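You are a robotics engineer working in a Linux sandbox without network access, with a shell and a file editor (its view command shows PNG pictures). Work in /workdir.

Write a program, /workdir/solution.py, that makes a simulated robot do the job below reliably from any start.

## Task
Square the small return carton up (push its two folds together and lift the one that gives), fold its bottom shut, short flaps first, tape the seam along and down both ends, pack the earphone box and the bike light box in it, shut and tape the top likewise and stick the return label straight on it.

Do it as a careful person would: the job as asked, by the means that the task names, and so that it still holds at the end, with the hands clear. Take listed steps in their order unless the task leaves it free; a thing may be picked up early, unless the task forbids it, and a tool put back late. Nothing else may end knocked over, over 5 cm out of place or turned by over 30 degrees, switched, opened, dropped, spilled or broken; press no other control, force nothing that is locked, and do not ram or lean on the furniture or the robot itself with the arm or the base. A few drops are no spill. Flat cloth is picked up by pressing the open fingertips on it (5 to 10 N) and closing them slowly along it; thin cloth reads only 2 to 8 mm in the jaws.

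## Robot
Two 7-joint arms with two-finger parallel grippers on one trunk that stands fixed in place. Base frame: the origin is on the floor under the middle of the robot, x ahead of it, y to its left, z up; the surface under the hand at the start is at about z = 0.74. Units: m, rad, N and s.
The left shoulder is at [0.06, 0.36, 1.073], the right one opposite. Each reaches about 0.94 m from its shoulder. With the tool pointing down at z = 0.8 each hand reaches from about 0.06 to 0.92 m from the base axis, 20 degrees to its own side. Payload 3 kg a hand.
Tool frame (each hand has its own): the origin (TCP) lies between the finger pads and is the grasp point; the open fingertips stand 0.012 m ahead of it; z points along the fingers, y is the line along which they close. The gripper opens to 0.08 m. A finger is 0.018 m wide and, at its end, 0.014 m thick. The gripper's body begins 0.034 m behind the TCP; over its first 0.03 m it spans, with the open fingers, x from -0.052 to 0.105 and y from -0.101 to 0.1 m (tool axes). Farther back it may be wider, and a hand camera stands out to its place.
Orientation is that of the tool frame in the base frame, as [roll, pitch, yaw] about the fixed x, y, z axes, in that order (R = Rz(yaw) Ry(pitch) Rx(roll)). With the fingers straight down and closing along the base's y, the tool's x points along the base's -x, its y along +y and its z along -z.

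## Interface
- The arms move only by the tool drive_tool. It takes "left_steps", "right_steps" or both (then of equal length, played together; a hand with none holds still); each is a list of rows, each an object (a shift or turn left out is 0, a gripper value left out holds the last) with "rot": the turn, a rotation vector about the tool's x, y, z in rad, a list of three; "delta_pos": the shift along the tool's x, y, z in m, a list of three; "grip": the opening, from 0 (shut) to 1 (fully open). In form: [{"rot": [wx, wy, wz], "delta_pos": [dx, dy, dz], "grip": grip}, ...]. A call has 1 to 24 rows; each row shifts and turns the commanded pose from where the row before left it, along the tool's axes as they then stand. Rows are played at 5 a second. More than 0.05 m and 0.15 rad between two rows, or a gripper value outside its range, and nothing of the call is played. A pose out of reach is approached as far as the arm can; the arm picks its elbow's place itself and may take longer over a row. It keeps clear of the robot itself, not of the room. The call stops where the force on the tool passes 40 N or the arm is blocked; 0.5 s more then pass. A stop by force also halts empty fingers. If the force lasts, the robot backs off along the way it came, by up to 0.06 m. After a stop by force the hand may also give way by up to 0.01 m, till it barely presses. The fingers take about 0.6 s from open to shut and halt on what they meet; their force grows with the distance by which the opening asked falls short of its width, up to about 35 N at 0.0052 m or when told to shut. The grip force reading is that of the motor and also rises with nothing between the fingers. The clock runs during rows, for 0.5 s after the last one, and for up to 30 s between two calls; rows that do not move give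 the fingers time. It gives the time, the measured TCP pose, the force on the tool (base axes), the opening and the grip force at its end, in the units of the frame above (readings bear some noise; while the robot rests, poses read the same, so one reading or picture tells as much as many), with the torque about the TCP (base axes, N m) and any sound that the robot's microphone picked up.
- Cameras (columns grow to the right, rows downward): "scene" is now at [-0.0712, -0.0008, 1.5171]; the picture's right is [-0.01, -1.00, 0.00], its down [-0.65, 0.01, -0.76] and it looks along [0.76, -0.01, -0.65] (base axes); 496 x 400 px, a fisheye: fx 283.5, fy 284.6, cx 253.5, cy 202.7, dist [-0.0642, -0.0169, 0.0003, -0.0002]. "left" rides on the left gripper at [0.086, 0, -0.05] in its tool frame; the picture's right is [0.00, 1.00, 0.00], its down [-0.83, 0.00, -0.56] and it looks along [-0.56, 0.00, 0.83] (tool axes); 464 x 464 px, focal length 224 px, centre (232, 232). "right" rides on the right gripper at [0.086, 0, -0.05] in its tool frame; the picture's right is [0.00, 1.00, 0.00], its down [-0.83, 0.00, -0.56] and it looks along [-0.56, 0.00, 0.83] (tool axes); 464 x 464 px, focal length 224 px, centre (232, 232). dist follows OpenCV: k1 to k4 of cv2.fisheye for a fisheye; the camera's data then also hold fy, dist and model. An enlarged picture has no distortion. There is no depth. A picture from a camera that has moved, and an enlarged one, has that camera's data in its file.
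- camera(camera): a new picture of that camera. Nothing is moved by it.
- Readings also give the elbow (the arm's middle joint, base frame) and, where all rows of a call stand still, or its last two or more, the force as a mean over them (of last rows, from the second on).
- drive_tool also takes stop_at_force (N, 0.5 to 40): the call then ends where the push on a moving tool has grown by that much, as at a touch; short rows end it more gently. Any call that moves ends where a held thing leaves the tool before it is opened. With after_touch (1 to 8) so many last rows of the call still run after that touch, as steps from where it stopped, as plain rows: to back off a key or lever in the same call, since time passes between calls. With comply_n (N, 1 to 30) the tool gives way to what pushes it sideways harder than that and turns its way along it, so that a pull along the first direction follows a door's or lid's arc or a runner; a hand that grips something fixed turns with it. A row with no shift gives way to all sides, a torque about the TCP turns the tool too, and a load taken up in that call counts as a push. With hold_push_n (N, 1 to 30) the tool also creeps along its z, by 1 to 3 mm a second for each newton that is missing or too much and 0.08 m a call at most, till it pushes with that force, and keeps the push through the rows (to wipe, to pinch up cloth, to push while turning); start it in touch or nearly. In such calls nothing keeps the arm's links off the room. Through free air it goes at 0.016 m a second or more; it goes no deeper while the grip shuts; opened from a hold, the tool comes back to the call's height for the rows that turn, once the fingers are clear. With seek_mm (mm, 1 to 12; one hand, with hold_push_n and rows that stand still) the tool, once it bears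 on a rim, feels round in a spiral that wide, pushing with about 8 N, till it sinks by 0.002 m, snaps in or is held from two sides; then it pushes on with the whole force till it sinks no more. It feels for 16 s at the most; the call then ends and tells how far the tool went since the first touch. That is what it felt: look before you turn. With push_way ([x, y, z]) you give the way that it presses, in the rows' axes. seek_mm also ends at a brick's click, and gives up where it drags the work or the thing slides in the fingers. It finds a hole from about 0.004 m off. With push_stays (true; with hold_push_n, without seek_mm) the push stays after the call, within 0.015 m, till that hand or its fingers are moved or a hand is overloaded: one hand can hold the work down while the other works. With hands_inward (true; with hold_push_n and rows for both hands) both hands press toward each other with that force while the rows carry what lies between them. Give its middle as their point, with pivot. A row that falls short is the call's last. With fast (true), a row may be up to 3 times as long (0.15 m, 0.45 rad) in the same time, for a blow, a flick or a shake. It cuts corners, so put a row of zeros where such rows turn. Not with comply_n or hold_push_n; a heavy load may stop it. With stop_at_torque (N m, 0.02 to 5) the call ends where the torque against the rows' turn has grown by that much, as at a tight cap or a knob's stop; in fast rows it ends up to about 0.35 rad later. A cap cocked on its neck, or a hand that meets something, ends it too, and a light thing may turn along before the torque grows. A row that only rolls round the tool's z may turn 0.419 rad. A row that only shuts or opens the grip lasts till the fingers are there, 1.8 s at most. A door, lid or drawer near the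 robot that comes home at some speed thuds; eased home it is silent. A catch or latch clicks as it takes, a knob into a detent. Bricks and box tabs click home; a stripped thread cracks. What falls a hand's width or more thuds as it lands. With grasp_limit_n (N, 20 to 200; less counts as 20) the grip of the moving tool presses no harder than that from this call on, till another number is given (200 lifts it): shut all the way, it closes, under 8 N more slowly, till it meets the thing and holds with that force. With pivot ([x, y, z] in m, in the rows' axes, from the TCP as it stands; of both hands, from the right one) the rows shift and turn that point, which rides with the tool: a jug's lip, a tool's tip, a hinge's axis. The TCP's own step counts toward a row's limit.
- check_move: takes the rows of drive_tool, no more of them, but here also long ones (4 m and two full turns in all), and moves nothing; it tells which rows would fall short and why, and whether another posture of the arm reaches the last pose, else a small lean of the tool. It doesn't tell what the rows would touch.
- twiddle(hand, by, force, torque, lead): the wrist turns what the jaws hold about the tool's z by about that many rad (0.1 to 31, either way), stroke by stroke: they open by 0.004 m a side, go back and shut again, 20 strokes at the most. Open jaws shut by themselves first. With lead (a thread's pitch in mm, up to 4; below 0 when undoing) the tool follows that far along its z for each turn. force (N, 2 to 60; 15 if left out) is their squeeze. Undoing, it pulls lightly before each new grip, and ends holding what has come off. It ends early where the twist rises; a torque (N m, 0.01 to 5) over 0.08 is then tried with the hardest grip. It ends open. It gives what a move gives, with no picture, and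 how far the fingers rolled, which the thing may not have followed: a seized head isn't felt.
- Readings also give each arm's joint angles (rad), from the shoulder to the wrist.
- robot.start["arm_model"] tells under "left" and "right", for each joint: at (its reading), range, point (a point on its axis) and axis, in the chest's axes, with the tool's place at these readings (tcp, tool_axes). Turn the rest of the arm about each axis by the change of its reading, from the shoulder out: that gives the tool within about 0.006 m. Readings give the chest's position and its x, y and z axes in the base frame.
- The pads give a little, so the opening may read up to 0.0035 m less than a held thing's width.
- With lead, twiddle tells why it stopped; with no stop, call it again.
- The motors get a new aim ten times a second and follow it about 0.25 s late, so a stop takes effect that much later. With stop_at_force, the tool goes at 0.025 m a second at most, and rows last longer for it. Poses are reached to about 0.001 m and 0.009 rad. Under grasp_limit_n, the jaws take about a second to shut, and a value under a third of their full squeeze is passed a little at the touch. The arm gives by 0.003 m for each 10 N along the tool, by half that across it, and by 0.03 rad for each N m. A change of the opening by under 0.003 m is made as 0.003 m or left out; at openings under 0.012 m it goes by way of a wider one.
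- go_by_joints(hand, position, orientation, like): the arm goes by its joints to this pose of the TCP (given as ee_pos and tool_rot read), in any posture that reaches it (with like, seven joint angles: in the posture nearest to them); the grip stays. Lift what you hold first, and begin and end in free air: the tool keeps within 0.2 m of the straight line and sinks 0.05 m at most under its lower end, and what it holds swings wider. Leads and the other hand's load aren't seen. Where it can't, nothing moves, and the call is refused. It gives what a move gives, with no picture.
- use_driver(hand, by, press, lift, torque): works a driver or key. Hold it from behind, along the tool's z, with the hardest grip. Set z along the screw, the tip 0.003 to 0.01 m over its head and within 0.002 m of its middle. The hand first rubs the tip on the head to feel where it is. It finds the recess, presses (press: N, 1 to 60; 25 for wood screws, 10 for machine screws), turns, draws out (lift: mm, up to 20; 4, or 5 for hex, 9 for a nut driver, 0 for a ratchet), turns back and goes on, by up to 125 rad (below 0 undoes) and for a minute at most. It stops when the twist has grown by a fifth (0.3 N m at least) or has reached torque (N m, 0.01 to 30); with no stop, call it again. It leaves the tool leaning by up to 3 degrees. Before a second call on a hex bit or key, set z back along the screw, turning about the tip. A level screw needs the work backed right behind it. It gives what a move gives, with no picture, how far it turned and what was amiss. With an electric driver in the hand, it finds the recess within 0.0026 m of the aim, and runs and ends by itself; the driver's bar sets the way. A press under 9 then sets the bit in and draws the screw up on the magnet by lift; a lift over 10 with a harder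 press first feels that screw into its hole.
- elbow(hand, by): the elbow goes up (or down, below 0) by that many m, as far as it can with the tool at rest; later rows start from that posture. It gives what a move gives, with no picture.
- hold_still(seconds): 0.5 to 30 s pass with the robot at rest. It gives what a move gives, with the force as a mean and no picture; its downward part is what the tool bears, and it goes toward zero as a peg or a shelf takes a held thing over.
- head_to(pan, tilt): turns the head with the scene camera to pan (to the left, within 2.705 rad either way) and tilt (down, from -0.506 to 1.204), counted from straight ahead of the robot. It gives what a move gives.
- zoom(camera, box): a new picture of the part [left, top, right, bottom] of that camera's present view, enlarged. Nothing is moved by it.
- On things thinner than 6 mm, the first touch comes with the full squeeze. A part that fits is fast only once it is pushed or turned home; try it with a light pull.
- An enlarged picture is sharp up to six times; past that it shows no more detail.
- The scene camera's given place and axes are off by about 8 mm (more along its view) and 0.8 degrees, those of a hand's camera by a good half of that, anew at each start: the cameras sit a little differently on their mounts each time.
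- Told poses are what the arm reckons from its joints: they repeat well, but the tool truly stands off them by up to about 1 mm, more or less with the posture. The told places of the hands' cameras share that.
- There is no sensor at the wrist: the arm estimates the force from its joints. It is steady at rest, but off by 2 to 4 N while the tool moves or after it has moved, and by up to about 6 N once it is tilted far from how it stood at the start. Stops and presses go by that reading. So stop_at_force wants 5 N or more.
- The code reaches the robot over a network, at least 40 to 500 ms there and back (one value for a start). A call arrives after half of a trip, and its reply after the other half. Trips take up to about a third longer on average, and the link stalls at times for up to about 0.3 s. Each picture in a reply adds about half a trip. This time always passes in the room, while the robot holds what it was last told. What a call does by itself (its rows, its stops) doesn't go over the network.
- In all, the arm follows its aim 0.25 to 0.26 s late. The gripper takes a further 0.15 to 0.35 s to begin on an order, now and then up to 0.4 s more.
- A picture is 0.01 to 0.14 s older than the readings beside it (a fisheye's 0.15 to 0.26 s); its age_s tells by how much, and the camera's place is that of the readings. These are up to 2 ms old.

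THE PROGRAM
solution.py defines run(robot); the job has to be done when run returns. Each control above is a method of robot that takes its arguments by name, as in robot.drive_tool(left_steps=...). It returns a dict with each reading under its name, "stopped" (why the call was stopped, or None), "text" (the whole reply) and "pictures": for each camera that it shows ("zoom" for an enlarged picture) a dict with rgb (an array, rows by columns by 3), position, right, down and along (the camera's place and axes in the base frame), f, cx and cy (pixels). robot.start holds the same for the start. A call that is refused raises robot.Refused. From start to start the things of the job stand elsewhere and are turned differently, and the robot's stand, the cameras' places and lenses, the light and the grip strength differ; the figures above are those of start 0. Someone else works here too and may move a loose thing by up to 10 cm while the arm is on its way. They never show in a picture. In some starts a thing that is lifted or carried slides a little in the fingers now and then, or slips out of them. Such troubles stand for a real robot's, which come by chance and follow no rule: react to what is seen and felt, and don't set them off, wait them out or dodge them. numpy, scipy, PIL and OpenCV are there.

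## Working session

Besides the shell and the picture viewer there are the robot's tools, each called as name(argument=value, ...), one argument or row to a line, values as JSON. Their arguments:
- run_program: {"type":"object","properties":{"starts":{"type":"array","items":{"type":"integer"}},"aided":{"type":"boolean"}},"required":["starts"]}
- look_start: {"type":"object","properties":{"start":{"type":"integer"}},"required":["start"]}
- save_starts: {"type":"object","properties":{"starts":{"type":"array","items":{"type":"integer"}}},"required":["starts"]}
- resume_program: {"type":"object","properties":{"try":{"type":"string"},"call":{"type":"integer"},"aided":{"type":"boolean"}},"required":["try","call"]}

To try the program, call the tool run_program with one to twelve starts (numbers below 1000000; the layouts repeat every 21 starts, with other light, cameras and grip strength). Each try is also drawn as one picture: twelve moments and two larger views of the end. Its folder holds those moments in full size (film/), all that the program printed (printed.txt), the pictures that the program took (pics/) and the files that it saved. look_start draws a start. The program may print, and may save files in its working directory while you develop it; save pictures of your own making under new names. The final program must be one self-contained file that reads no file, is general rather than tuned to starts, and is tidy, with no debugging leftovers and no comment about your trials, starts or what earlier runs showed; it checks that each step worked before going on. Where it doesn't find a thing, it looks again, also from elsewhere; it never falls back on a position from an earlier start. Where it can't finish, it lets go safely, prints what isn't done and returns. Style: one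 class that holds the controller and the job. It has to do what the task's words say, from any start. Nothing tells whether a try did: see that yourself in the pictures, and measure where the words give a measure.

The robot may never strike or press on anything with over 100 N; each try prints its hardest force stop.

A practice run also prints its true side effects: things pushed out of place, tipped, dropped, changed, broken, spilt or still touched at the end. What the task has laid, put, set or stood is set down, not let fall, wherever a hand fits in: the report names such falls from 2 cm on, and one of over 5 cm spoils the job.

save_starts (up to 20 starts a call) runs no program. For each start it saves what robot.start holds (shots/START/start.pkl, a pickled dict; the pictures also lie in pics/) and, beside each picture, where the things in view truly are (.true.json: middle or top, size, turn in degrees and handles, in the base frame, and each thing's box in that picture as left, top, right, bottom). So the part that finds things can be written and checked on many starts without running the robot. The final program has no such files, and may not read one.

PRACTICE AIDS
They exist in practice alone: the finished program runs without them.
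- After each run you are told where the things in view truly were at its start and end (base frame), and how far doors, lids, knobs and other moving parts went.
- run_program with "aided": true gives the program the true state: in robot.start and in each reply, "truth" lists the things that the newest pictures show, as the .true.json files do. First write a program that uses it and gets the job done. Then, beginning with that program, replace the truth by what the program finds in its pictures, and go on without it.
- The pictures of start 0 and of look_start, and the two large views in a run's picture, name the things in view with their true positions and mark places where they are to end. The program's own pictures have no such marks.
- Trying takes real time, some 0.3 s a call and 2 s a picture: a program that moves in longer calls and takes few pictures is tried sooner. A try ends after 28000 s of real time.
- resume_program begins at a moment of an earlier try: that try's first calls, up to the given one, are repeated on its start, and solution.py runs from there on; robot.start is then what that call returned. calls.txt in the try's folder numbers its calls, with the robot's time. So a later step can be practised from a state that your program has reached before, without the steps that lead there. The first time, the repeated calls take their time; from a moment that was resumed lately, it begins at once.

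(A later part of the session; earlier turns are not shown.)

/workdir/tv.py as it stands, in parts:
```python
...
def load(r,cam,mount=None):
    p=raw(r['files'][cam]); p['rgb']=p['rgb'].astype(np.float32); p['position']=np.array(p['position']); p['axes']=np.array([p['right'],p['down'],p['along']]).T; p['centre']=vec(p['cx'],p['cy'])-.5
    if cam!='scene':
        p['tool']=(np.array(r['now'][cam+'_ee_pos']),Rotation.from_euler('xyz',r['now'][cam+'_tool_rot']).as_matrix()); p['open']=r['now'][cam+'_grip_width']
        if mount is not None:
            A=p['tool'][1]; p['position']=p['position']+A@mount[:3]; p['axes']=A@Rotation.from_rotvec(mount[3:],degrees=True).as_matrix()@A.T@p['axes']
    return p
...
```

```bash
cd /workdir && cat see.py && cat dev.py && cat mk2.py
```

```text
from job import *

CONTRAST = {'card': 0.118, 'pad': 0.8, 'earphone box': 1.0, 'bike light box': 0.8, 'gun': 1.1, 'label': 0.9}


def block(xs, ys, zs):
    return np.array([(x, y, z) for x in xs for y in ys for z in zs], float)


def span(half, middle=0.0):
    return middle - half, middle + half


def placed(solids, x, y, yaw, z=0.0):
    return [solid @ rz(yaw).T + vec(x, y, z) for solid in solids]


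def sleeve(shear, lower, upper):
    """The carton's walls and flaps about its middle. Flap angles run: left, right, near, far."""
    solids = []
    slant = 90 - shear
    for (turn, half, out, drop), low, high in zip(((90, HALF_L, HALF_W, 0.0), (-90, HALF_L, HALF_W, 0.0),
                                                   (180, HALF_W, HALF_L, 0.004), (0, HALF_W, HALF_L, 0.004)), lower, upper):
        panels = [block((0, CARD), span(half + CARD / 2), span(WALL / 2 - drop / 2))]
        for side, angle in ((-1, low), (1, high)):
            flap = block((0, CARD), span(half - SLOT), (0, FLAP)) @ ry(-angle).T + up(WALL / 2 - drop)
            panels.append(flap * vec(1, 1, side))
        solids += [(panel + vec(out, 0, 0)) @ rz(turn).T for panel in panels]
    return [solid @ np.array([[1, 0, 0], [cos(slant), sin(slant), 0], [0, 0, 1]]) for solid in solids]
SLOT = 0.002


def standing_shape(rim):
    def shape(x, y, yaw, shear, *flaps):
        return placed(sleeve(shear, [0 if rim == RIM_UPSIDE_DOWN else 90] * 4, flaps), x, y, yaw, rim - WALL / 2)
    return shape


def lying_shape(x, y, yaw, shear):
    turn = np.array([[0, 0, 1], [1, 0, 0], [0, 1, 0]])
    return placed([solid @ turn.T for solid in sleeve(shear, [0] * 4, [0] * 4)], x, y, yaw, TABLE + CARD + HALF_W * cos(shear))


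def flat_shape(x, y, yaw):
    return placed([block(span(FLAP + WALL / 2), span(HALF_L + HALF_W - 0.0037), (TABLE, TABLE + 0.012)),
                   block(span(WALL / 2), span(HALF_L + HALF_W), (TABLE, TABLE + 0.012))], x, y, yaw)


def box_shape(size):
    return lambda x, y, yaw: placed([block(span(size[1] / 2), span(size[0] / 2), (TABLE, TABLE + size[2]))], x, y, yaw)


def label_shape(x, y, yaw):
    return placed([block(span(LABEL_HALF[0]), span(LABEL_HALF[1]), (FEEDER + 0.0015,))], x, y, yaw)


def gun_shape(x, y, yaw):
    hub = [(0.0367 + 0.0366 * cos(a), 0.009 + 0.0366 * sin(a), TABLE + 0.058) for a in range(0, 360, 20)]
    return placed([HANDLE + GUN_GRIP, np.array(hub)], x, y, yaw)
HANDLE = block((-0.1005, 0.029), span(0.0104), span(0.0155, 0.001))


def pads(opening):
    return [block((-0.009, 0.009), (side * opening / 2, side * (opening / 2 + 0.0085)), (-0.009, 0.009)) for side in (1, -1)]


def project(picture, points):
    local = (points - picture['position']) @ picture['axes']
    return picture['centre'] + picture['f'] * local[..., :2] / np.maximum(local[..., 2:], 1e-3)


def sample(image, pixels):
    flat = pixels.reshape(-1, pixels.shape[-2], 2).astype(np.float32)
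    return cv2.remap(image, flat, None, cv2.INTER_LINEAR, borderValue=[np.nan] * 3).reshape(pixels.shape[:-1] + image.shape[2:])


def cover(picture, solids):
    mask = np.zeros(picture['rgb'].shape[:2], np.float32)
    for solid in solids:
        hull = cv2.convexHull(np.clip(project(picture, solid), -3000, 3000).astype(np.float32))
        cv2.fillConvexPoly(mask, np.round(hull * 16).astype(np.int32), 1.0, shift=4)
    return mask


def grid(z, step):
    xs, ys = np.meshgrid(np.arange(0.45, 1.06, step), np.arange(-0.66, 0.68, step), indexing='ij')
    return np.dstack([xs, ys, np.full_like(xs, z)])


def likeness(picture, kind):
    """A function that tells how much a colour is that of a kind of thing: 0 for the table's, 1 for the thing's."""
    def tint(rgb):
        r, g, b = np.moveaxis(np.log(rgb + 2.0), -1, 0)
        return {'card': 2 * g - r - b, 'earphone box': b - np.maximum(r, g), 'bike light box': g - np.maximum(r, b),
                'gun': r - g - np.maximum(g - b, 0), 'label': np.minimum(g, b), 'pad': -g}[kind] / CONTRAST[kind]

    table = sample(cv2.blur(picture['rgb'], (5, 5)), project(picture, grid(TABLE, 0.01)[12:50, 20:122]))
    table = table[np.isfinite(table[..., 0])]
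    level = np.percentile(tint(table), 35 if kind == 'card' else 50) if table.size else 0
    return lambda rgb: np.clip(np.nan_to_num(tint(rgb) - level), -0.3, 1.3)


def outline(picture, solids, piece):
    """Pieces of the solids' common outline, as weights on their corners, with outward normals and lengths."""
    corners = np.vstack(solids)
    pixels = project(picture, corners)
    weights, chords, first = [], [], 0
    for solid in solids:
        hull = first + cv2.convexHull(pixels[first:first + len(solid)].astype(np.float32), returnPoints=False)[:, 0]
        first += len(solid)
        for i, j in zip(hull, np.roll(hull, -1)):
            count = int(np.linalg.norm(corners[j] - corners[i]) / piece + 0.6)
            for share in (np.arange(count) + 0.5) / max(count, 1):
                weights.append(np.bincount([i, j], [1 - share, share], len(corners)))
                chords.append((pixels[j] - pixels[i]) / count)
    weights, chords = np.array(weights), np.array(chords)
    normals = chords[:, ::-1] * vec(1, -1) / (np.linalg.norm(chords, axis=1, keepdims=True) + 1e-9)
    beyond = project(picture, weights @ corners) + 2 * normals
    free = sample(cover(picture, solids), beyond[None])[0] < 0.1
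    return weights[free], normals[free], chords[free]


def edges(picture, like, points, normals, chords, reach):
    """Where a thing's colour ends near points of its outline, in pixels outward, and how clearly."""
    step = np.maximum(0.6, reach / 14 * picture['f'] / ((points - picture['position']) @ picture['axes'][:, 2]))
    pixels = (project(picture, points)[:, None, None] + chords[:, None, None] * np.linspace(-0.45, 0.45, 9)[:, None]
              + normals[:, None, None] * (step[:, None] * np.arange(-20, 21))[..., None, None])
    profile = sample(picture['rgb'], pixels).mean(2)
    whole = np.isfinite(profile).all((1, 2))
    profile[~whole] = 0
    alike = like(profile)
    best = 6 + np.cumsum(alike - np.minimum(alike.mean(1, keepdims=True), LUM[1]), 1)[:, 6:34].argmax(1)
    near = np.take_along_axis(profile, (best[:, None] + np.arange(-5, 7))[..., None], 1)
    inner, outer = near[:, :3].mean(1), near[:, -3:].mean(1)
    way = inner - outer - LUM[0] * (inner - outer).mean(1, keepdims=True)
    share = np.einsum('nkc,nc->nk', near - outer[:, None], way) / (((inner - outer) * way).sum(1, keepdims=True) + 1e-6)
    return (best - 25.5 + np.clip(share, 0, 1).sum(1)) * step, like(inner) - like(outer)


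def fit(views, guess, spread, reaches=(0.04, 0.03, 0.02, 0.012, 0.008, 0.005, 0.004), piece=0.012):
    """Adjusts values till the shape of each view (picture, likeness, shape) lies on the edges in its picture.
    Also gives the share of the outlines that does."""
    values, spread = np.array(guess, float), np.array(spread, float)
    for reach in reaches:
        found = []
        for picture, like, shape in views:
            solids = shape(*values)
            weights, normals, chords = outline(picture, solids, piece)
            points = weights @ np.vstack(solids)
            scale = picture['f'] / ((points - picture['position']) @ picture['axes'][:, 2])
            miss, clarity = edges(picture, like, points, normals, chords, reach)
            moves = [project(picture, weights @ np.vstack(shape(*(values + 1e-3 * step)))) - project(picture, points)
                     for step in np.diag(spread)]
            found.append(np.column_stack([miss / scale, clarity, (np.array(moves) * normals).sum(2).T / scale[:, None] / 1e-3]))
        miss, clarity, slope = np.hsplit(np.vstack(found), [1, 2])
        change = np.zeros((len(values), 1))
        for width in (1.0, 0.5, 0.3, 0.2, 0.15):
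            weight = np.clip(2.5 * clarity - LUM[2], 0, 1) / ((width * reach) ** 2 + (miss - slope @ change) ** 2)
            change = np.linalg.solve(slope.T @ (weight * slope) + np.eye(len(values)),
                                     slope.T @ (weight * miss) - ((values - guess) / spread)[:, None])
        values += change[:, 0] * spread
    fit.last = (miss - slope @ change)[:, 0], clarity[:, 0]
    return values, np.mean((clarity > 0.3) & (abs(miss - slope @ change) < 0.8 * reach))


def spot(picture, kind, shape, z, period):
    """The place and turn on a level where a shape's plan matches a picture best, and how well."""
    step = 0.004
    points = grid(z, step)
    plan = np.clip(likeness(picture, kind)(sample(cv2.blur(picture['rgb'], (3, 3)), project(picture, points))), 0, 1)
    plan = cv2.morphologyEx(plan, cv2.MORPH_CLOSE, np.ones((5 if kind in ('card', 'gun') else 11,) * 2))
    best = (-1.0,)
    for yaw in np.arange(-period / 2, period / 2, 5):
        mask = np.zeros((131, 131), np.uint8)
        for solid in shape(0, 0, yaw):
            cv2.fillConvexPoly(mask, cv2.convexHull(np.round(solid[:, 1::-1] / step + 65).astype(np.int32)), 1)
        ring = cv2.dilate(mask, np.ones((9, 9))) - mask
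        score = cv2.filter2D(plan, -1, mask / mask.sum() - ring / ring.sum(), borderType=cv2.BORDER_CONSTANT)
        where = np.unravel_index(score.argmax(), score.shape)
        best = max(best, (score[where], *points[where][:2], yaw))
    return vec(*best[1:]), best[0]
LUM=[.7,2,.3]


import pickle, traceback, time
from PIL import Image
np.set_printoptions(precision=4, suppress=True, linewidth=200)
FIRST, LAST = 'survey', 'short1'
STATE = None


class Spy:
    def __init__(self, robot, dev): self._r, self._d, self.start, self.Refused = robot, dev, robot.start, robot.Refused
    def __getattr__(self, name):
        f = getattr(self._r, name)
        def call(**kw):
            d = self._d; r = f(**kw); d.calls += 1
            for t in r.get('truth') or []:
                d.truth[t['name'].replace('small return carton ', '').replace('small return ', '')] = dict(t, call=d.calls)
            print('###', d.calls, name, {k: (v if not k.endswith('steps') else len(v)) for k, v in kw.items()}, '\n', r['text'][:1500], file=d.text, flush=True)
            if 'right_elbow' in r: d.elbow = min(d.elbow, r['right_elbow'][1])
            for l in r['text'].split('\n'):
                if 'reach' in l or 'stopped' in l or 'thud' in l or 'left the' in l: d.log('   !!', d.calls, l[:260])
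            return r
        return call


class Dev(Job):
    def __init__(self, robot):
        self.calls, self.truth, self.elbow, self.out = 0, {}, 0, open('log.txt', 'w'); self.text = open('text.txt', 'w')
        super().__init__(Spy(robot, self))
        for t in robot.start.get('truth') or []: self.truth[t['name'].replace('small return carton ', '').replace('small return ', '')] = dict(t, call=0)
    def log(self, *a): print(*a, file=self.out, flush=True)
    def seen(self, cams=('scene',)):
        c = self.calls
        for cam in cams: self.pic = self.robot.camera(camera=cam)['pictures'][cam]
        return {k: t for k, t in self.truth.items() if t['call'] > c}
    def hunt(self, ok, cams=('scene', 'left', 'right')):
        c = self.calls
        for cam in cams + ('z1', 'z2', 'z3'):
            if cam[0] == 'z': self.robot.zoom(camera='scene', box={'z1': [170, 130, 340, 290], 'z2': [100, 150, 260, 290], 'z3': [280, 160, 420, 290]}[cam])
            else: self.robot.camera(camera=cam)
            T = {k: t for k, t in self.truth.items() if t['call'] > c}
            if ok(T): return T
        return T
    def true_carton(self, T):
        c = self.carton; rows = []; yaws = []
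        for k, t in T.items():
            if k.endswith('flap'):
                p = c.local(t['pivot'])[:2]
                N = [vec(0, .075), vec(0, -.075)] if k.split()[0] in ('front', 'back') else [vec(.11, 0), vec(-.11, 0)]
                n = min(N, key=lambda n: np.linalg.norm(n - p)); rows.append((n, p))
                yaws.append((k.split()[0] in ('front', 'back'), wrap(np.degrees(np.arctan2(t['axis'][1], t['axis'][0])) - c.yaw, 90)))
        if not rows: return None
        th = np.mean([y for l, y in yaws if l] or [y for l, y in yaws]); R = rz(th)[:2, :2]
        d = np.mean([p - R @ n for n, p in rows], 0)
        o = c.point(vec(*d, 0)); return Place(o[0], o[1], c.yaw + th)
    def report(self, what, look=True):
        s = f"[{self.now['clock']:.0f} #{self.calls}] {what}:"
        A = self.carton.axes if self.carton is not None and self.carton.yaw > -60 else np.eye(3)
        for h in HANDS:
            s += f" {h[0]} e{((self.position(h) - self.aim[h][0]) @ A * 1000).round(1)} F{(self.force(h) @ A).round(0)} w{self.opening(h) * 1000:.1f}"
        if self.opening('right') > 0.018 and self.now['right_finger_force'] > 10: s += f" T{(np.array(self.now['right_torque']) @ self.axes('right')).round(2)}"
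        if look:
            T = self.seen()
            s += ' | ' + ' '.join(f"{k[0]}{k.split()[1][0]}={t['now']:g}" for k, t in sorted(T.items()) if 'now' in t and abs(t['now']) > 2.5 and k not in ('back wall', 'right wall'))
            if self.carton is not None and self.carton.yaw > -60:
                c = self.true_carton(T)
                if c: s += f" | d{(self.carton.local(c.origin)[:2] * 1000).round(1)} {c.yaw - self.carton.yaw:.1f}"
            if 'label' in what and 'return label' in T: t = T['return label']; s += f" L{t['centre']} {t['yaw']} {t['tilt']} {t['foot_top_z']}"
            if 'inside' in T: s += f" in{T['inside'].get('top')}"
            if 'ack' in what or 'nside' in what or 'stag' in what: s += str([(T[k]['centre'], T[k]['yaw'], T[k]['tilt']) for k in BOXES if k in T])
        self.log(s)
    def snap(self, name, cam='right', box=None):
        r = self.robot.zoom(camera=cam, box=box) if box else self.robot.camera(camera=cam)
        p = list(r['pictures'].values())[0]; self.shots = getattr(self, 'shots', 0) + 1
        Image.fromarray(np.asarray(p['rgb'], np.uint8)).save(f'v{self.shots:02d}_{name}.png')
    def place(self, name, turn=0):
        t = self.truth[name]; return Place(t['centre'][0], t['centre'][1], t['yaw'] + turn)
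    def find_things(self):
        self.log(sorted(self.hunt(lambda T: all(k in T for k in list(BOXES) + ['red tape gun']))))
        for n in BOXES: self.boxes[n] = self.place(n, 90)
        self.gun = self.place('red tape gun'); self.find_label()
    def find_box(self, name): self.hunt(lambda T: name in T); self.boxes[name] = self.place(name, 90)
    def find_label(self): self.label = self.place('return label', 90); self.label.origin[2] = FEEDER
    def find_gun(self): self.gun = self.place('red tape gun')
    def find_flat(self):
        self.hunt(lambda T: 'left wall' in T or 'back wall' in T); t = max((self.truth[k] for k in ('left wall', 'back wall')), key=lambda t: t['call'])
        yaw = np.degrees(np.arctan2(-t['axis'][1], -t['axis'][0])); c = vec(*t['centre'][:2], 0) - rz(yaw) @ vec(0, 0.11 if 'left' in t['name'] else -0.075, 0)
        self.flat = Place(c[0], c[1], yaw); self.log('flat', c, yaw)
    def find_tube(self):
        self.hunt(lambda T: 'back wall' in T); t = self.truth['back wall']; self.log('tube', t['centre'], t['axis'], t['now'], self.carton.origin)
        self.carton = Place(t['centre'][0], t['centre'][1], -90)
    def find_carton(self):
        c = self.true_carton(self.hunt(lambda T: sum(k.endswith('flap') for k in T) >= 2)) or self.carton
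        self.log('carton', c.origin, round(c.yaw, 1), 'moved', (self.carton.local(c.origin)[:2] * 1000).round(1)); self.carton = c
    def run(self):
        names = [n for n, _ in self.steps()]
        if FIRST != 'survey':
            st = pickle.loads(STATE)
            for k in ('flat', 'carton', 'gun', 'label'): setattr(self, k, st[k] and Place(*st[k]))
            self.boxes = {n: Place(*v) for n, v in st['boxes'].items()}
            self.truth = dict(st['truth'], **self.truth)
            self.rim, self.long_flaps, self.front = st['rim'], st['long_flaps'], st.get('front', 1); self.calls = st['calls']
            self.aim = {h: (np.array(p), np.array(R)) for h, (p, R) in st['aim'].items()}
            self.wait(0.5)
        f = lambda p: p and (float(p.origin[0]), float(p.origin[1]), float(p.yaw))
        for n, step in self.steps()[names.index(FIRST):names.index(LAST) + 1]:
            self.log('=====', n, 'call', self.calls, 'clock', self.now['clock']); self.elbow = 0
            try: step()
            except Exception as e:
                self.log(traceback.format_exc()[-700:]); print('FAILED in', n, repr(e)[:200]); self.report('failed'); return
            self.wait(0.5)
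            self.log('elbow', self.elbow, [np.round(self.now[h + '_joint angles'], 2) for h in HANDS])
            st = dict({k: f(getattr(self, k)) for k in ('flat', 'carton', 'gun', 'label')}, boxes={k: f(v) for k, v in self.boxes.items()}, truth={k: dict(t, call=0) for k, t in self.truth.items() if 'carton' not in t['name']}, rim=self.rim, front=self.front, long_flaps=self.long_flaps, calls=self.calls, aim={h: (p.tolist(), R.tolist()) for h, (p, R) in self.aim.items()})
            pickle.dump(st, open(f'after_{n}.pkl', 'wb'))
        self.report('end')


def run(robot):
    Dev(robot).run()
import sys, pickle, re
first, last = sys.argv[1:3]
s = open('job.py').read() + open('dev.py').read().replace("FIRST, LAST = 'survey', 'short1'", f"FIRST, LAST = {first!r}, {last!r}")
if len(sys.argv) > 3:
    b = open(sys.argv[3], 'rb').read(); s = s.replace('STATE = None', 'STATE = %r' % b); print('resume at call', pickle.loads(b)['calls'])
import os
if os.environ.get('X'): s += open('x.py').read()
open('solution.py', 'w').write(s); compile(s, 'solution.py', 'exec')
```

```bash
cd /workdir; echo ------; cat tv.py; echo ------; cat looks.py; echo ------; cat tmp/v18.py; echo -----; cat tmp/v14.py
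```

```text
------
from looks import *
from see import *
import time
np.set_printoptions(precision=1,suppress=True,linewidth=200)
def load(r,cam,mount=None):
    p=raw(r['files'][cam]); p['rgb']=p['rgb'].astype(np.float32); p['position']=np.array(p['position']); p['axes']=np.array([p['right'],p['down'],p['along']]).T; p['centre']=vec(p['cx'],p['cy'])-.5
    if cam!='scene':
        p['tool']=(np.array(r['now'][cam+'_ee_pos']),Rotation.from_euler('xyz',r['now'][cam+'_tool_rot']).as_matrix()); p['open']=r['now'][cam+'_grip_width']
        if mount is not None:
            A=p['tool'][1]; p['position']=p['position']+A@mount[:3]; p['axes']=A@Rotation.from_rotvec(mount[3:],degrees=True).as_matrix()@A.T@p['axes']
    return p
def calib(p,pads=pads):
    o,A=p['tool']; cam=(p['position']-o)@A
    def shape(*m): return [o+((s-cam-vec(*m[:3]))@Rotation.from_rotvec(m[3:],degrees=True).as_matrix()+cam)@A.T for s in pads(p['open'])]
    dark=np.percentile(p['rgb'].mean(2)[cover(p,shape(*[0]*6))>0],30)
    v,q=fit([(p,lambda c:np.clip((2.6-np.nan_to_num(c).mean(-1)/dark)/1.6,-.3,1.3),shape)],[0]*6,[.005]*3+[.001]*3,(.012,.008,.005,.003,.002,.002),.003)
    return v,q,shape
def draw(p,solids,box=None,k=2):
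    im=cv2.resize(p['rgb'],None,fx=k,fy=k,interpolation=cv2.INTER_CUBIC); im=(255*(np.clip(im,0,255)/255.)**.7).astype(np.uint8)
    w,n,c=outline(p,solids,.003); uv=(project(p,w@np.vstack(solids))+.5)*k-.5
    for u,v in uv: cv2.circle(im,(int(round(u)),int(round(v))),0,(0,255,255),-1)
    return im if box is None else im[box[1]*k:box[3]*k,box[0]*k:box[2]*k]
def moved(p,solids,m):
    o,A=p['tool']; cam=(p['position']-o)@A
    return [o+(((s-o)@A-cam-vec(*m[:3]))@Rotation.from_rotvec(m[3:],degrees=True).as_matrix()+cam)@A.T for s in solids]
if __name__=='__main__':
    F=[]
    for run in RUNS:
        L=[r for r in looks(run) if r['tag'].endswith('130')][:8]
        for h in HANDS:
            R=[calib(load(r,h)) for r in L]; V=np.array([v for v,q,s in R])*vec(1e3,1e3,1e3,10,10,10)
            print(run,h,np.median(V,0),V.std(0),np.array([q for v,q,s in R])*100)
        if len(F)<4: F.append(draw(load(L[3],h),R[3][2](*R[3][0]),(80,280,390,380),4))
    sheet(F,1)
------
import json, glob, os, numpy as np
from PIL import Image
def looks(run):
    out=[]
    calls=[int(l.split()[1]) for l in open(f'/workdir/runs/{run}/text.txt') if l.startswith('###') and l.split()[2] in ('camera','zoom')]
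    fs=sorted((f for f in glob.glob(f'/workdir/runs/{run}/pics/*.png') if '/000_' not in f),key=lambda f:int(os.path.basename(f).split('_')[0]))
    assert len(fs)==len(calls),(run,len(fs),len(calls))
    name=dict(zip(calls,fs))
    for l in open(f'/workdir/runs/{run}/looks.txt'):
        r=json.loads(l); r['run']=run; r['files']={}
        for cam,i in r['ids'].items():
            r['files'][cam]=name[i]
        out.append(r)
    return out
def raw(f):
    d=json.load(open(f.replace('.png','.json'))); d['rgb']=np.array(Image.open(f).convert('RGB')); return d
RUNS=sorted(os.path.basename(os.path.dirname(p)) for p in glob.glob('/workdir/runs/*/looks.txt'))
def pick(tag,runs=None): return [r for run in runs or RUNS for r in looks(run) if r['tag'].startswith(tag)]
def sheet(files,cols,out='/workdir/tmp/m.png',size=None):
    ims=[Image.fromarray(f) if isinstance(f,np.ndarray) else Image.open(f).convert('RGB') for f in files]
    if size: ims=[i.resize((size,int(size*i.height/i.width)),Image.LANCZOS) for i in ims]
    w=max(i.width for i in ims); h=max(i.height for i in ims)
    W=Image.new('RGB',(w*cols,h*-(-len(ims)//cols)))
    for k,i in enumerate(ims): W.paste(i,(k%cols*w,k//cols*h))
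    W.save(out)
------
import sys; sys.path.insert(0,'/workdir'); sys.path.insert(0,'/workdir/tmp')
from v2 import *
def turned(p,solids,w):
    o,A=p['tool']; R=A@Rotation.from_rotvec(w,degrees=True).as_matrix()@A.T
    return [o+(s-o)@R for s in solids]
def apply(p,w):
    o,A=p['tool']; R=A@Rotation.from_rotvec(w,degrees=True).as_matrix()@A.T
    return dict(p,position=o+R@(p['position']-o),axes=R@p['axes'])
T=pickle.load(open('/workdir/tmp/mounts_true.pkl','rb'))
W={}
for mode in ('p+130','p+90+130','90+130'):
  for run in RUNS:
    L=looks(run); R={'p':L[0],'90':pick('flat 90',[run])[0],'130':pick('flat 130',[run])[0]}; f=R['90']['flat']; V=[]
    for k in mode.split('+'):
        for i,h in enumerate(HANDS):
            p=load(R[k],h,M[run,h]); V.append((p,likeness(p,'card'),lambda *v,p=p,i=i:turned(p,flat_shape(*v[:3]),v[3+3*i:6+3*i])))
    v,q=fit(V,[f[0]+.004,f[1]-.004,f[3]+1]+[0]*6,[.02,.02,5]+[.3]*6,(.02,.012,.008,.005,.004,.003),.02)
    W[mode,run,'left'],W[mode,run,'right']=v[3:6],v[6:]
    if mode=='p+90+130': print(run,(v[:3]-vec(f[0],f[1],f[3]))*vec(1e3,1e3,1),v[3:]*10,T[run,'left'][3:]*10,T[run,'right'][3:]*10,round(q,2))
D=[]
for r in [r for r in pick('carton') if r['tag'].endswith('130')][::2]:
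    if r['run'].endswith('t9') and 'tape2' in r['tag']: continue
    fl=np.array(true_flaps(r)); fl=np.where(np.isfinite(fl),fl,nominal(r))
    P=[load(r,h,M[r['run'],h]) for h in HANDS]; D.append((r,P,[likeness(p,'card') for p in P],fl))
for mode in ('none','free','p+130','p+90+130','90+130'):
    E=[]; rng=np.random.default_rng(1)
    for r,P,Lk,fl in D:
        sh=standing_shape(RIM_UPSIDE_DOWN if r['rim']>.9 else RIM_UPRIGHT); tr=vec(*r['carton'][:2],r['carton'][3]); g=[*(tr+rng.normal(size=3)*vec(.008,.008,4)),0,*fl]; sp=[.02,.02,8,3,10,10,3,3]
        if mode=='free': v,q=fit([(p,l,lambda *v,p=p,i=i:turned(p,sh(*v[:8]),v[8+3*i:11+3*i])) for i,(p,l) in enumerate(zip(P,Lk))],g+[0]*6,sp+[.1]*6,piece=.02)
        else: v,q=fit([(p if mode=='none' else apply(p,W[mode,r['run'],h]),l,sh) for p,l,h in zip(P,Lk,HANDS)],g,sp,piece=.02)
        E.append([*(v[:3]-tr)*vec(1e3,1e3,1),q*10,int(r['run'][9:])])
    E=np.array(E); print(mode,'mean',E[:,:4].mean(0),'std',E[:,:3].std(0),'max',abs(E[:,:3]).max(0),'q6',E[E[:,4]==6,3].mean().round(1),'qmin',E[:,3].min().round(1))
-----
import sys; sys.path.insert(0,'/workdir'); sys.path.insert(0,'/workdir/tmp')
from v2 import *
F=[]
for run in RUNS:
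  for r in looks(run):
    if r['tag'] not in ('gun gripped','over'): continue
    p=load(r,'right',M[run,'right']); o,A=p['tool']
    def sh(dx,dy,dz,pv,pr): return [o+(HANDLE@down(180)@(ry(pv)@rz(pr)).T+vec(dx,dy,dz))@A.T]
    like=lambda c:np.clip(np.nan_to_num((lambda r,g,b:r-g-np.maximum(g-b,0))(*np.moveaxis(np.log(c+2),-1,0)))/.45,-.3,1.3)
    R=[fit([(p,like,sh)],[0,0,0,g,0],[.01,.002,.003,15,3],(.012,.008,.005,.003,.002,.001),.004) for g in (0,)]
    v,q=R[0]; print(run[4:],r['tag'][:4],v*vec(1e3,1e3,1e3,1,1),round(q,2),round(p['open']*1e3,1))
    if run[-2:] in('t9','t0') and len(F)<8: F.append(draw(p,sh(*v),(150,0,320,420),1))
sheet(F,8)
```

```bash
cd /workdir && cat x.py; ls tmp runs | head -150; cat lg.sh el.sh; cat tmp/g1.py; python3 -c "
import pickle
L=pickle.load(open('tmp/layouts.pkl','rb'))
print(type(L)); 
for k in (L if isinstance(L,dict) else range(len(L))): print(k, L[k])
" | cut -c1-400
```

```text
import json
class X(Dev):
    def keep(self, tag, cams, box=None):
        c = self.calls; ids = {}
        for cam in cams:
            r = self.robot.zoom(camera=cam, box=box) if box else self.robot.camera(camera=cam); ids[cam] = self.calls
        f = lambda p: p and [*map(float, p.origin), float(p.yaw)]
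        rec = dict(tag=tag, ids=ids, zoom=bool(box), now={k: v for k, v in self.now.items() if k.split('_')[0] in HANDS}, rim=self.rim, long=self.long_flaps, front=self.front, carton=f(self.carton), flat=f(self.flat), gun=f(self.gun), label=f(self.label), boxes={k: f(v) for k, v in self.boxes.items()}, truth={k: t for k, t in self.truth.items() if t['call'] > c or 'flap' not in k and 'wall' not in k}, since=c)
        print(json.dumps(rec), file=open('looks.txt', 'a'), flush=True)
    def views(self, tag, place, z, both=True):
        for h in HANDS:
            p = self.aim[h][0]
            if p[2] < 1.05: self.go(h, (vec(p[0], p[1], 1.05),))
        self.park(*HANDS)
        self.keep(tag + ' scene', ['scene'], [175, 140, 335, 290])
        yaw = place.yaw if abs(place.yaw) < 60 and z > .75 else 0
        for az in (90, 130) if both else (130,):
            self.move(**{h: self.viewing(vec(*place.origin[:2], z), yaw + SIDE[h] * az, 0.42 if z > .75 else .46, 42 if z > .75 else 34) for h in HANDS}, rest=2)
            self.keep(f'{tag} {az}', HANDS)
    def find_things(self):
        self.keep('park', ('scene',) + HANDS)
        for k, b in enumerate(([90, 160, 230, 300], [185, 160, 325, 300], [285, 160, 425, 300])): self.keep(f'survey {k}', ['scene'], b)
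        super().find_things()
    def find_flat(self):
        super().find_flat(); self.views('flat', self.flat, .745); super().find_flat()
    def find_tube(self):
        self.views('tube', self.carton, .82); super().find_tube()
    def find_carton(self):
        super().find_carton(); self.views('carton ' + self.stepname, self.carton, self.rim - .04); super().find_carton()
    def take_box(self, name, tilt=None):
        p, axes, _ = self.box_grip(name, tilt)
        self.go('left', (vec(0.6, 0.36, 1.0), down(100), 0.08), (p - 0.1 * axes[:, 2] * vec(1, 1, 0) + up(0.1), axes), rest=2)
        self.keep('box ' + name, ['left'])
        self.find_box(name); p, axes, tilt = self.box_grip(name, tilt)
        self.go('left', (p - 0.045 * axes[:, 2], axes), rest=2); self.keep('boxnear ' + name, ['left'])
        self.go('left', (p, axes), step=0.02, rest=1)
        self.grip('left', 0.0, limit=20)
        if abs(self.opening('left') - BOXES[name][0]) > 0.006:
            raise Trouble('the %s is not in the hand' % name)
        return p[2], tilt
    def take_gun(self):
        self.park('right')
        self.go('right', self.gun_grip(0.18, 0.08), rest=2); self.keep('gun high', ['right'])
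        self.go('right', self.gun_grip(0.09, 0.08), rest=2); self.keep('gun low', ['right'])
        self.go('right', self.gun_grip(0.03, 0.05), self.gun_grip(), step=0.015, rest=1)
        self.grip('right', 0.0, limit=200)
        self.report('gun'); self.keep('gun gripped', ['right'])
        if abs(self.opening('right') - 0.022) > 0.004:
            raise Trouble('the tape gun is not in the hand')
        self.go('right', *self.gun_raising(), step=0.02, turn=0.1)
        self.shift('right', up(0.03), step=0.015)
        self.shift('right', up(0.09), step=0.03)
        self.report('raised')
    def take_label(self):
        self.park(*HANDS)
        self.go('right', self.label.pose(vec(-.03, -.02, .15), down(270), .08), rest=2); self.keep('label high', ['right'])
        super().take_label()
    def report(self, what, look=True):
        if what in ('before label', 'label peeled', 'label over', 'over'): self.keep(what, ['right'])
        if what in ('packed', 'inside', 'entering'): self.keep(what, ['left'])
        if what in ('label laid', 'label pinned', 'label left', 'label free', 'label done'): self.snap(what.replace(' ', '_'), 'scene', [215, 165, 305, 255]); self.snap(what.replace(' ', '_'), 'left' if 'free' in what or 'pinned' in what else 'right')
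        super().report(what, look and what.split()[0] not in ('opened', 'squeezed', 'pressing', 'pinned', 'alone', 'beside', 'rolled', 'swept', 'round', 'steadied', 'far', 'top', 'half', 'lifted'))
        if what == 'label done': self.views('done', self.carton, self.rim - .04)
    def steps(self):
        def named(n, f):
            def g(): self.stepname = n; f()
            return g
        return [(n, named(n, f)) for n, f in super().steps()]
def run(robot): X(robot).run()
runs:
002_start1
003_start3
004_start3
005_start3
006_start3
007_start3
008_start3
009_start3
010_start3
011_start3
012_start3
013_start3
014_start3
015_start3
016_start3
017_start3
018_start3
019_start3
020_start3
021_start3
022_start3
023_start3
024_start3
025_start3
026_start3
027_start3
028_start3
029_start3
030_start3
031_start3
032_start3
033_start3
034_start3
035_start3
036_start3
037_start3
038_start3
039_start0
039_start1
039_start2
039_start3
040_start3
041_start3
041_start4
042_start3
042_start4
043_start4
044_start1
044_start3
044_start4
045_start3
045_start4
046_start3
046_start4
047_start4
048_start4
049_start4
050_start4
051_start4
052_start4
053_start4
054_start4
055_start4
056_start13
056_start3
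056_start4
057_start13
057_start3
057_start4
058_start3
059_start1
059_start3
059_start4
059_start6
060_start0
060_start13
060_start16
060_start18
060_start2
060_start4
060_start6
060_start9

tmp:
all.png
g1.py
g2.py
h2.py
hand.py
job_059.py
k1.py
k2.py
k3.py
k4.py
k5.py
k6.py
k7.py
k8.py
k9.py
lay.py
layouts.pkl
m.png
m2.png
mounts.pkl
mounts_true.pkl
see_old.py
t1.py
v1.py
v10.py
v11.py
v12.py
v13.py
v14.py
v15.py
v16.py
v17.py
v18.py
v19.py
v2.py
v3.py
v4.py
v5.py
v6.py
v7.py
v8.py
v9.py
#!/bin/bash
# lg.sh RUN_DIR FROM_STEP
sed -n "/= $2/,\$p" runs/$1/log.txt | grep -v "^  File\|^    [a-z~]\|^     \|not listed\|^Traceback\|^$" | sed -E 's/ +/ /g; s/\[ /[/g; s/ \]/]/g; s/\. / /g; s/\.\]/]/g; s/array//g' | cut -c1-${3:-200}
#!/bin/bash
# el.sh RUN FROM TO [hand]
H=${4:-right}
awk -v a=$2 -v b=$3 -v H=$H '/^###/{c=$2;k=$3;seen=0} $0~H"_ee_pos"{p=$2$3$4} $0~H"_joint"{j=$3$4$5$6$7$8$9} $0~H"_elbow"{if(c>=a&&c<=b&&j!=lj){print c,substr(k,1,5),p,"el",$2$3$4,j};lj=j}' runs/$1/text.txt
import sys; sys.path.insert(0,'/workdir/tmp')
from hand import *
import pickle
LAY=pickle.load(open('/workdir/tmp/layouts.pkl','rb'))
J=Job.__new__(Job)
for n,L in LAY.items():
    lab=Place(*L['label']); gun=Place(*L['gun'])
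    F=lab.point(np.vstack([boxpts(span_,( -.059,.059),(.74,.815)) for span_ in [(.033-.06,.033+.06)]]+[boxpts((-.05,.05),(-.033,.033),(.815,.816))]))
    T=cKDTree(F); out=[]
    for d in (0,.01,.02,.025):
        J.gun=Place(*gun.point(vec(0,d,0))[:2],gun.yaw)
        poses=[J.gun_grip()[:2]]+J.gun_raising(); H=hand(.022); g=[]
        for p,A in poses:
            W=world(H,p,A); l=lab.local(W); ins=(abs(l[:,0]-.033)<.06)&(abs(l[:,1])<.059)&(W[:,2]<.815)
            g.append(-(0.815-W[ins,2]).max() if ins.any() else T.query(W)[0].min())
        out.append('%3.0f@%d'%(min(g)*1e3,np.argmin(g)))
    cor=gun.local(lab.point(np.array([(x,y,0) for x in (-.027,.093) for y in (-.059,.059)])))
    print(n,np.round(L['gun'],3),out,'simple %.0f'%((-.017-.102-cor[:,1].max())*1e3))
<class 'dict'>
0 {'earphone box': array([  0.651,   0.232, 162.   ]), 'bike light box': array([ 0.826,  0.199, 95.   ]), 'gun': array([ 0.729, -0.347, -7.   ]), 'label': array([  0.702,  -0.516, -17.   ])}
1 {'earphone box': array([  0.612,   0.441, 155.   ]), 'bike light box': array([ 0.643,  0.555, 42.   ]), 'gun': array([ 0.8001078 , -0.15330235, -8.56085716]), 'label': array([  0.635,  -0.325, -23.   ])}
2 {'earphone box': array([ 0.629,  0.406, 31.   ]), 'bike light box': array([ 0.731,  0.257, -1.   ]), 'gun': array([ 0.705, -0.257, 11.   ]), 'label': array([  0.729,  -0.461, -10.   ])}
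3 {'earphone box': array([  0.612,   0.407, 117.   ]), 'bike light box': array([ 0.892,  0.083, -3.   ]), 'gun': array([ 0.719, -0.262,  0.   ]), 'label': array([ 0.738, -0.425,  0.   ])}
4 {'earphone box': array([ 0.607,  0.414, 58.   ]), 'bike light box': array([  0.798,   0.469, -26.   ]), 'gun': array([ 0.738, -0.129, -5.   ]), 'label': array([ 0.718, -0.36 , 26.   ])}
5 {'earphone box': array([  0.874,   0.263, 122.   ]), 'bike light box': array([  0.654,   0.399, 238.   ]), 'gun': array([ 0.74308097, -0.17408737,  8.3227891 ]), 'label': array([  0.817,  -0.381, -38.   ])}
6 {'earphone box': array([  0.635,   0.386, -56.   ]), 'bike light box': array([  0.781,   0.327, 195.   ]), 'gun': array([ 0.715, -0.246,  9.   ]), 'label': array([ 0.628, -0.476, 35.   ])}
7 {'earphone box': array([  0.599,   0.476, 239.   ]), 'bike light box': array([  0.845,   0.339, 231.   ]), 'gun': array([ 0.719, -0.212,  0.   ]), 'label': array([ 0.738, -0.375,  0.   ])}
8 {'earphone box': array([ 0.896,  0.134, 47.   ]), 'bike light box': array([  0.772,   0.453, -36.   ]), 'gun': array([ 0.759, -0.287,  6.   ]), 'label': array([ 0.779, -0.524,  8.   ])}
9 {'earphone box': array([  0.585,   0.317, 201.   ]), 'bike light box': array([ 0.826,  0.333, 50.   ]), 'gun': array([ 0.719, -0.312,  0.   ]), 'label': array([ 0.738, -0.475,  0.   ])}
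10 {'earphone box': array([ 0.776,  0.346, 89.   ]), 'bike light box': array([  0.922,   0.302, 254.   ]), 'gun': array([ 0.76 , -0.252,  4.   ]), 'label': array([ 0.749, -0.492, 16.   ])}
11 {'earphone box': array([  0.714,   0.309, 270.   ]), 'bike light box': array([  0.806,   0.388, -61.   ]), 'gun': array([ 0.722, -0.214, -1.   ]), 'label': array([  0.715,  -0.417, -27.   ])}
12 {'earphone box': array([  0.696,   0.408, 178.   ]), 'bike light box': array([ 0.895,  0.309, 90.   ]), 'gun': array([ 0.719, -0.212,  0.   ]), 'label': array([ 0.738, -0.375,  0.   ])}
13 {'earphone box': array([0.706, 0.36 , 6.   ]), 'bike light box': array([  0.847,   0.348, 137.   ]), 'gun': array([ 0.878, -0.22 ,  1.   ]), 'label': array([ 0.693, -0.391, 17.   ])}
14 {'earphone box': array([  0.687,   0.331, -87.   ]), 'bike light box': array([  0.838,   0.404, -76.   ]), 'gun': array([ 0.769, -0.212,  0.   ]), 'label': array([ 0.788, -0.375,  0.   ])}
15 {'earphone box': array([ 0.685,  0.417, 52.   ]), 'bike light box': array([  0.935,   0.289, 217.   ]), 'gun': array([ 0.81365328, -0.18796288, 11.40281922]), 'label': array([ 0.759, -0.404, -8.   ])}
16 {'earphone box': array([8.74e-01, 1.15e-01, 1.19e+02]), 'bike light box': array([  0.725,   0.267, 195.   ]), 'gun': array([ 0.752, -0.32 , -4.   ]), 'label': array([ 0.627, -0.506,  4.   ])}
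17 {'earphone box': array([ 0.776,  0.382, 73.   ]), 'bike light box': array([  0.662,   0.381, 131.   ]), 'gun': array([ 0.83015229, -0.21531065, -5.98967362]), 'label': array([  0.664,  -0.439, -14.   ])}
18 {'earphone box': array([  0.728,   0.218, -15.   ]), 'bike light box': array([  0.814,   0.446, -31.   ]), 'gun': array([ 0.792, -0.294,  5.   ]), 'label': array([  0.693,  -0.46 , -10.   ])}
19 {'earphone box': array([ 0.667,  0.403, 98.   ]), 'bike light box': array([8.88e-01, 8.10e-02, 2.15e+02]), 'gun': array([ 0.719, -0.262,  0.   ]), 'label': array([ 0.738, -0.425,  0.   ])}
```

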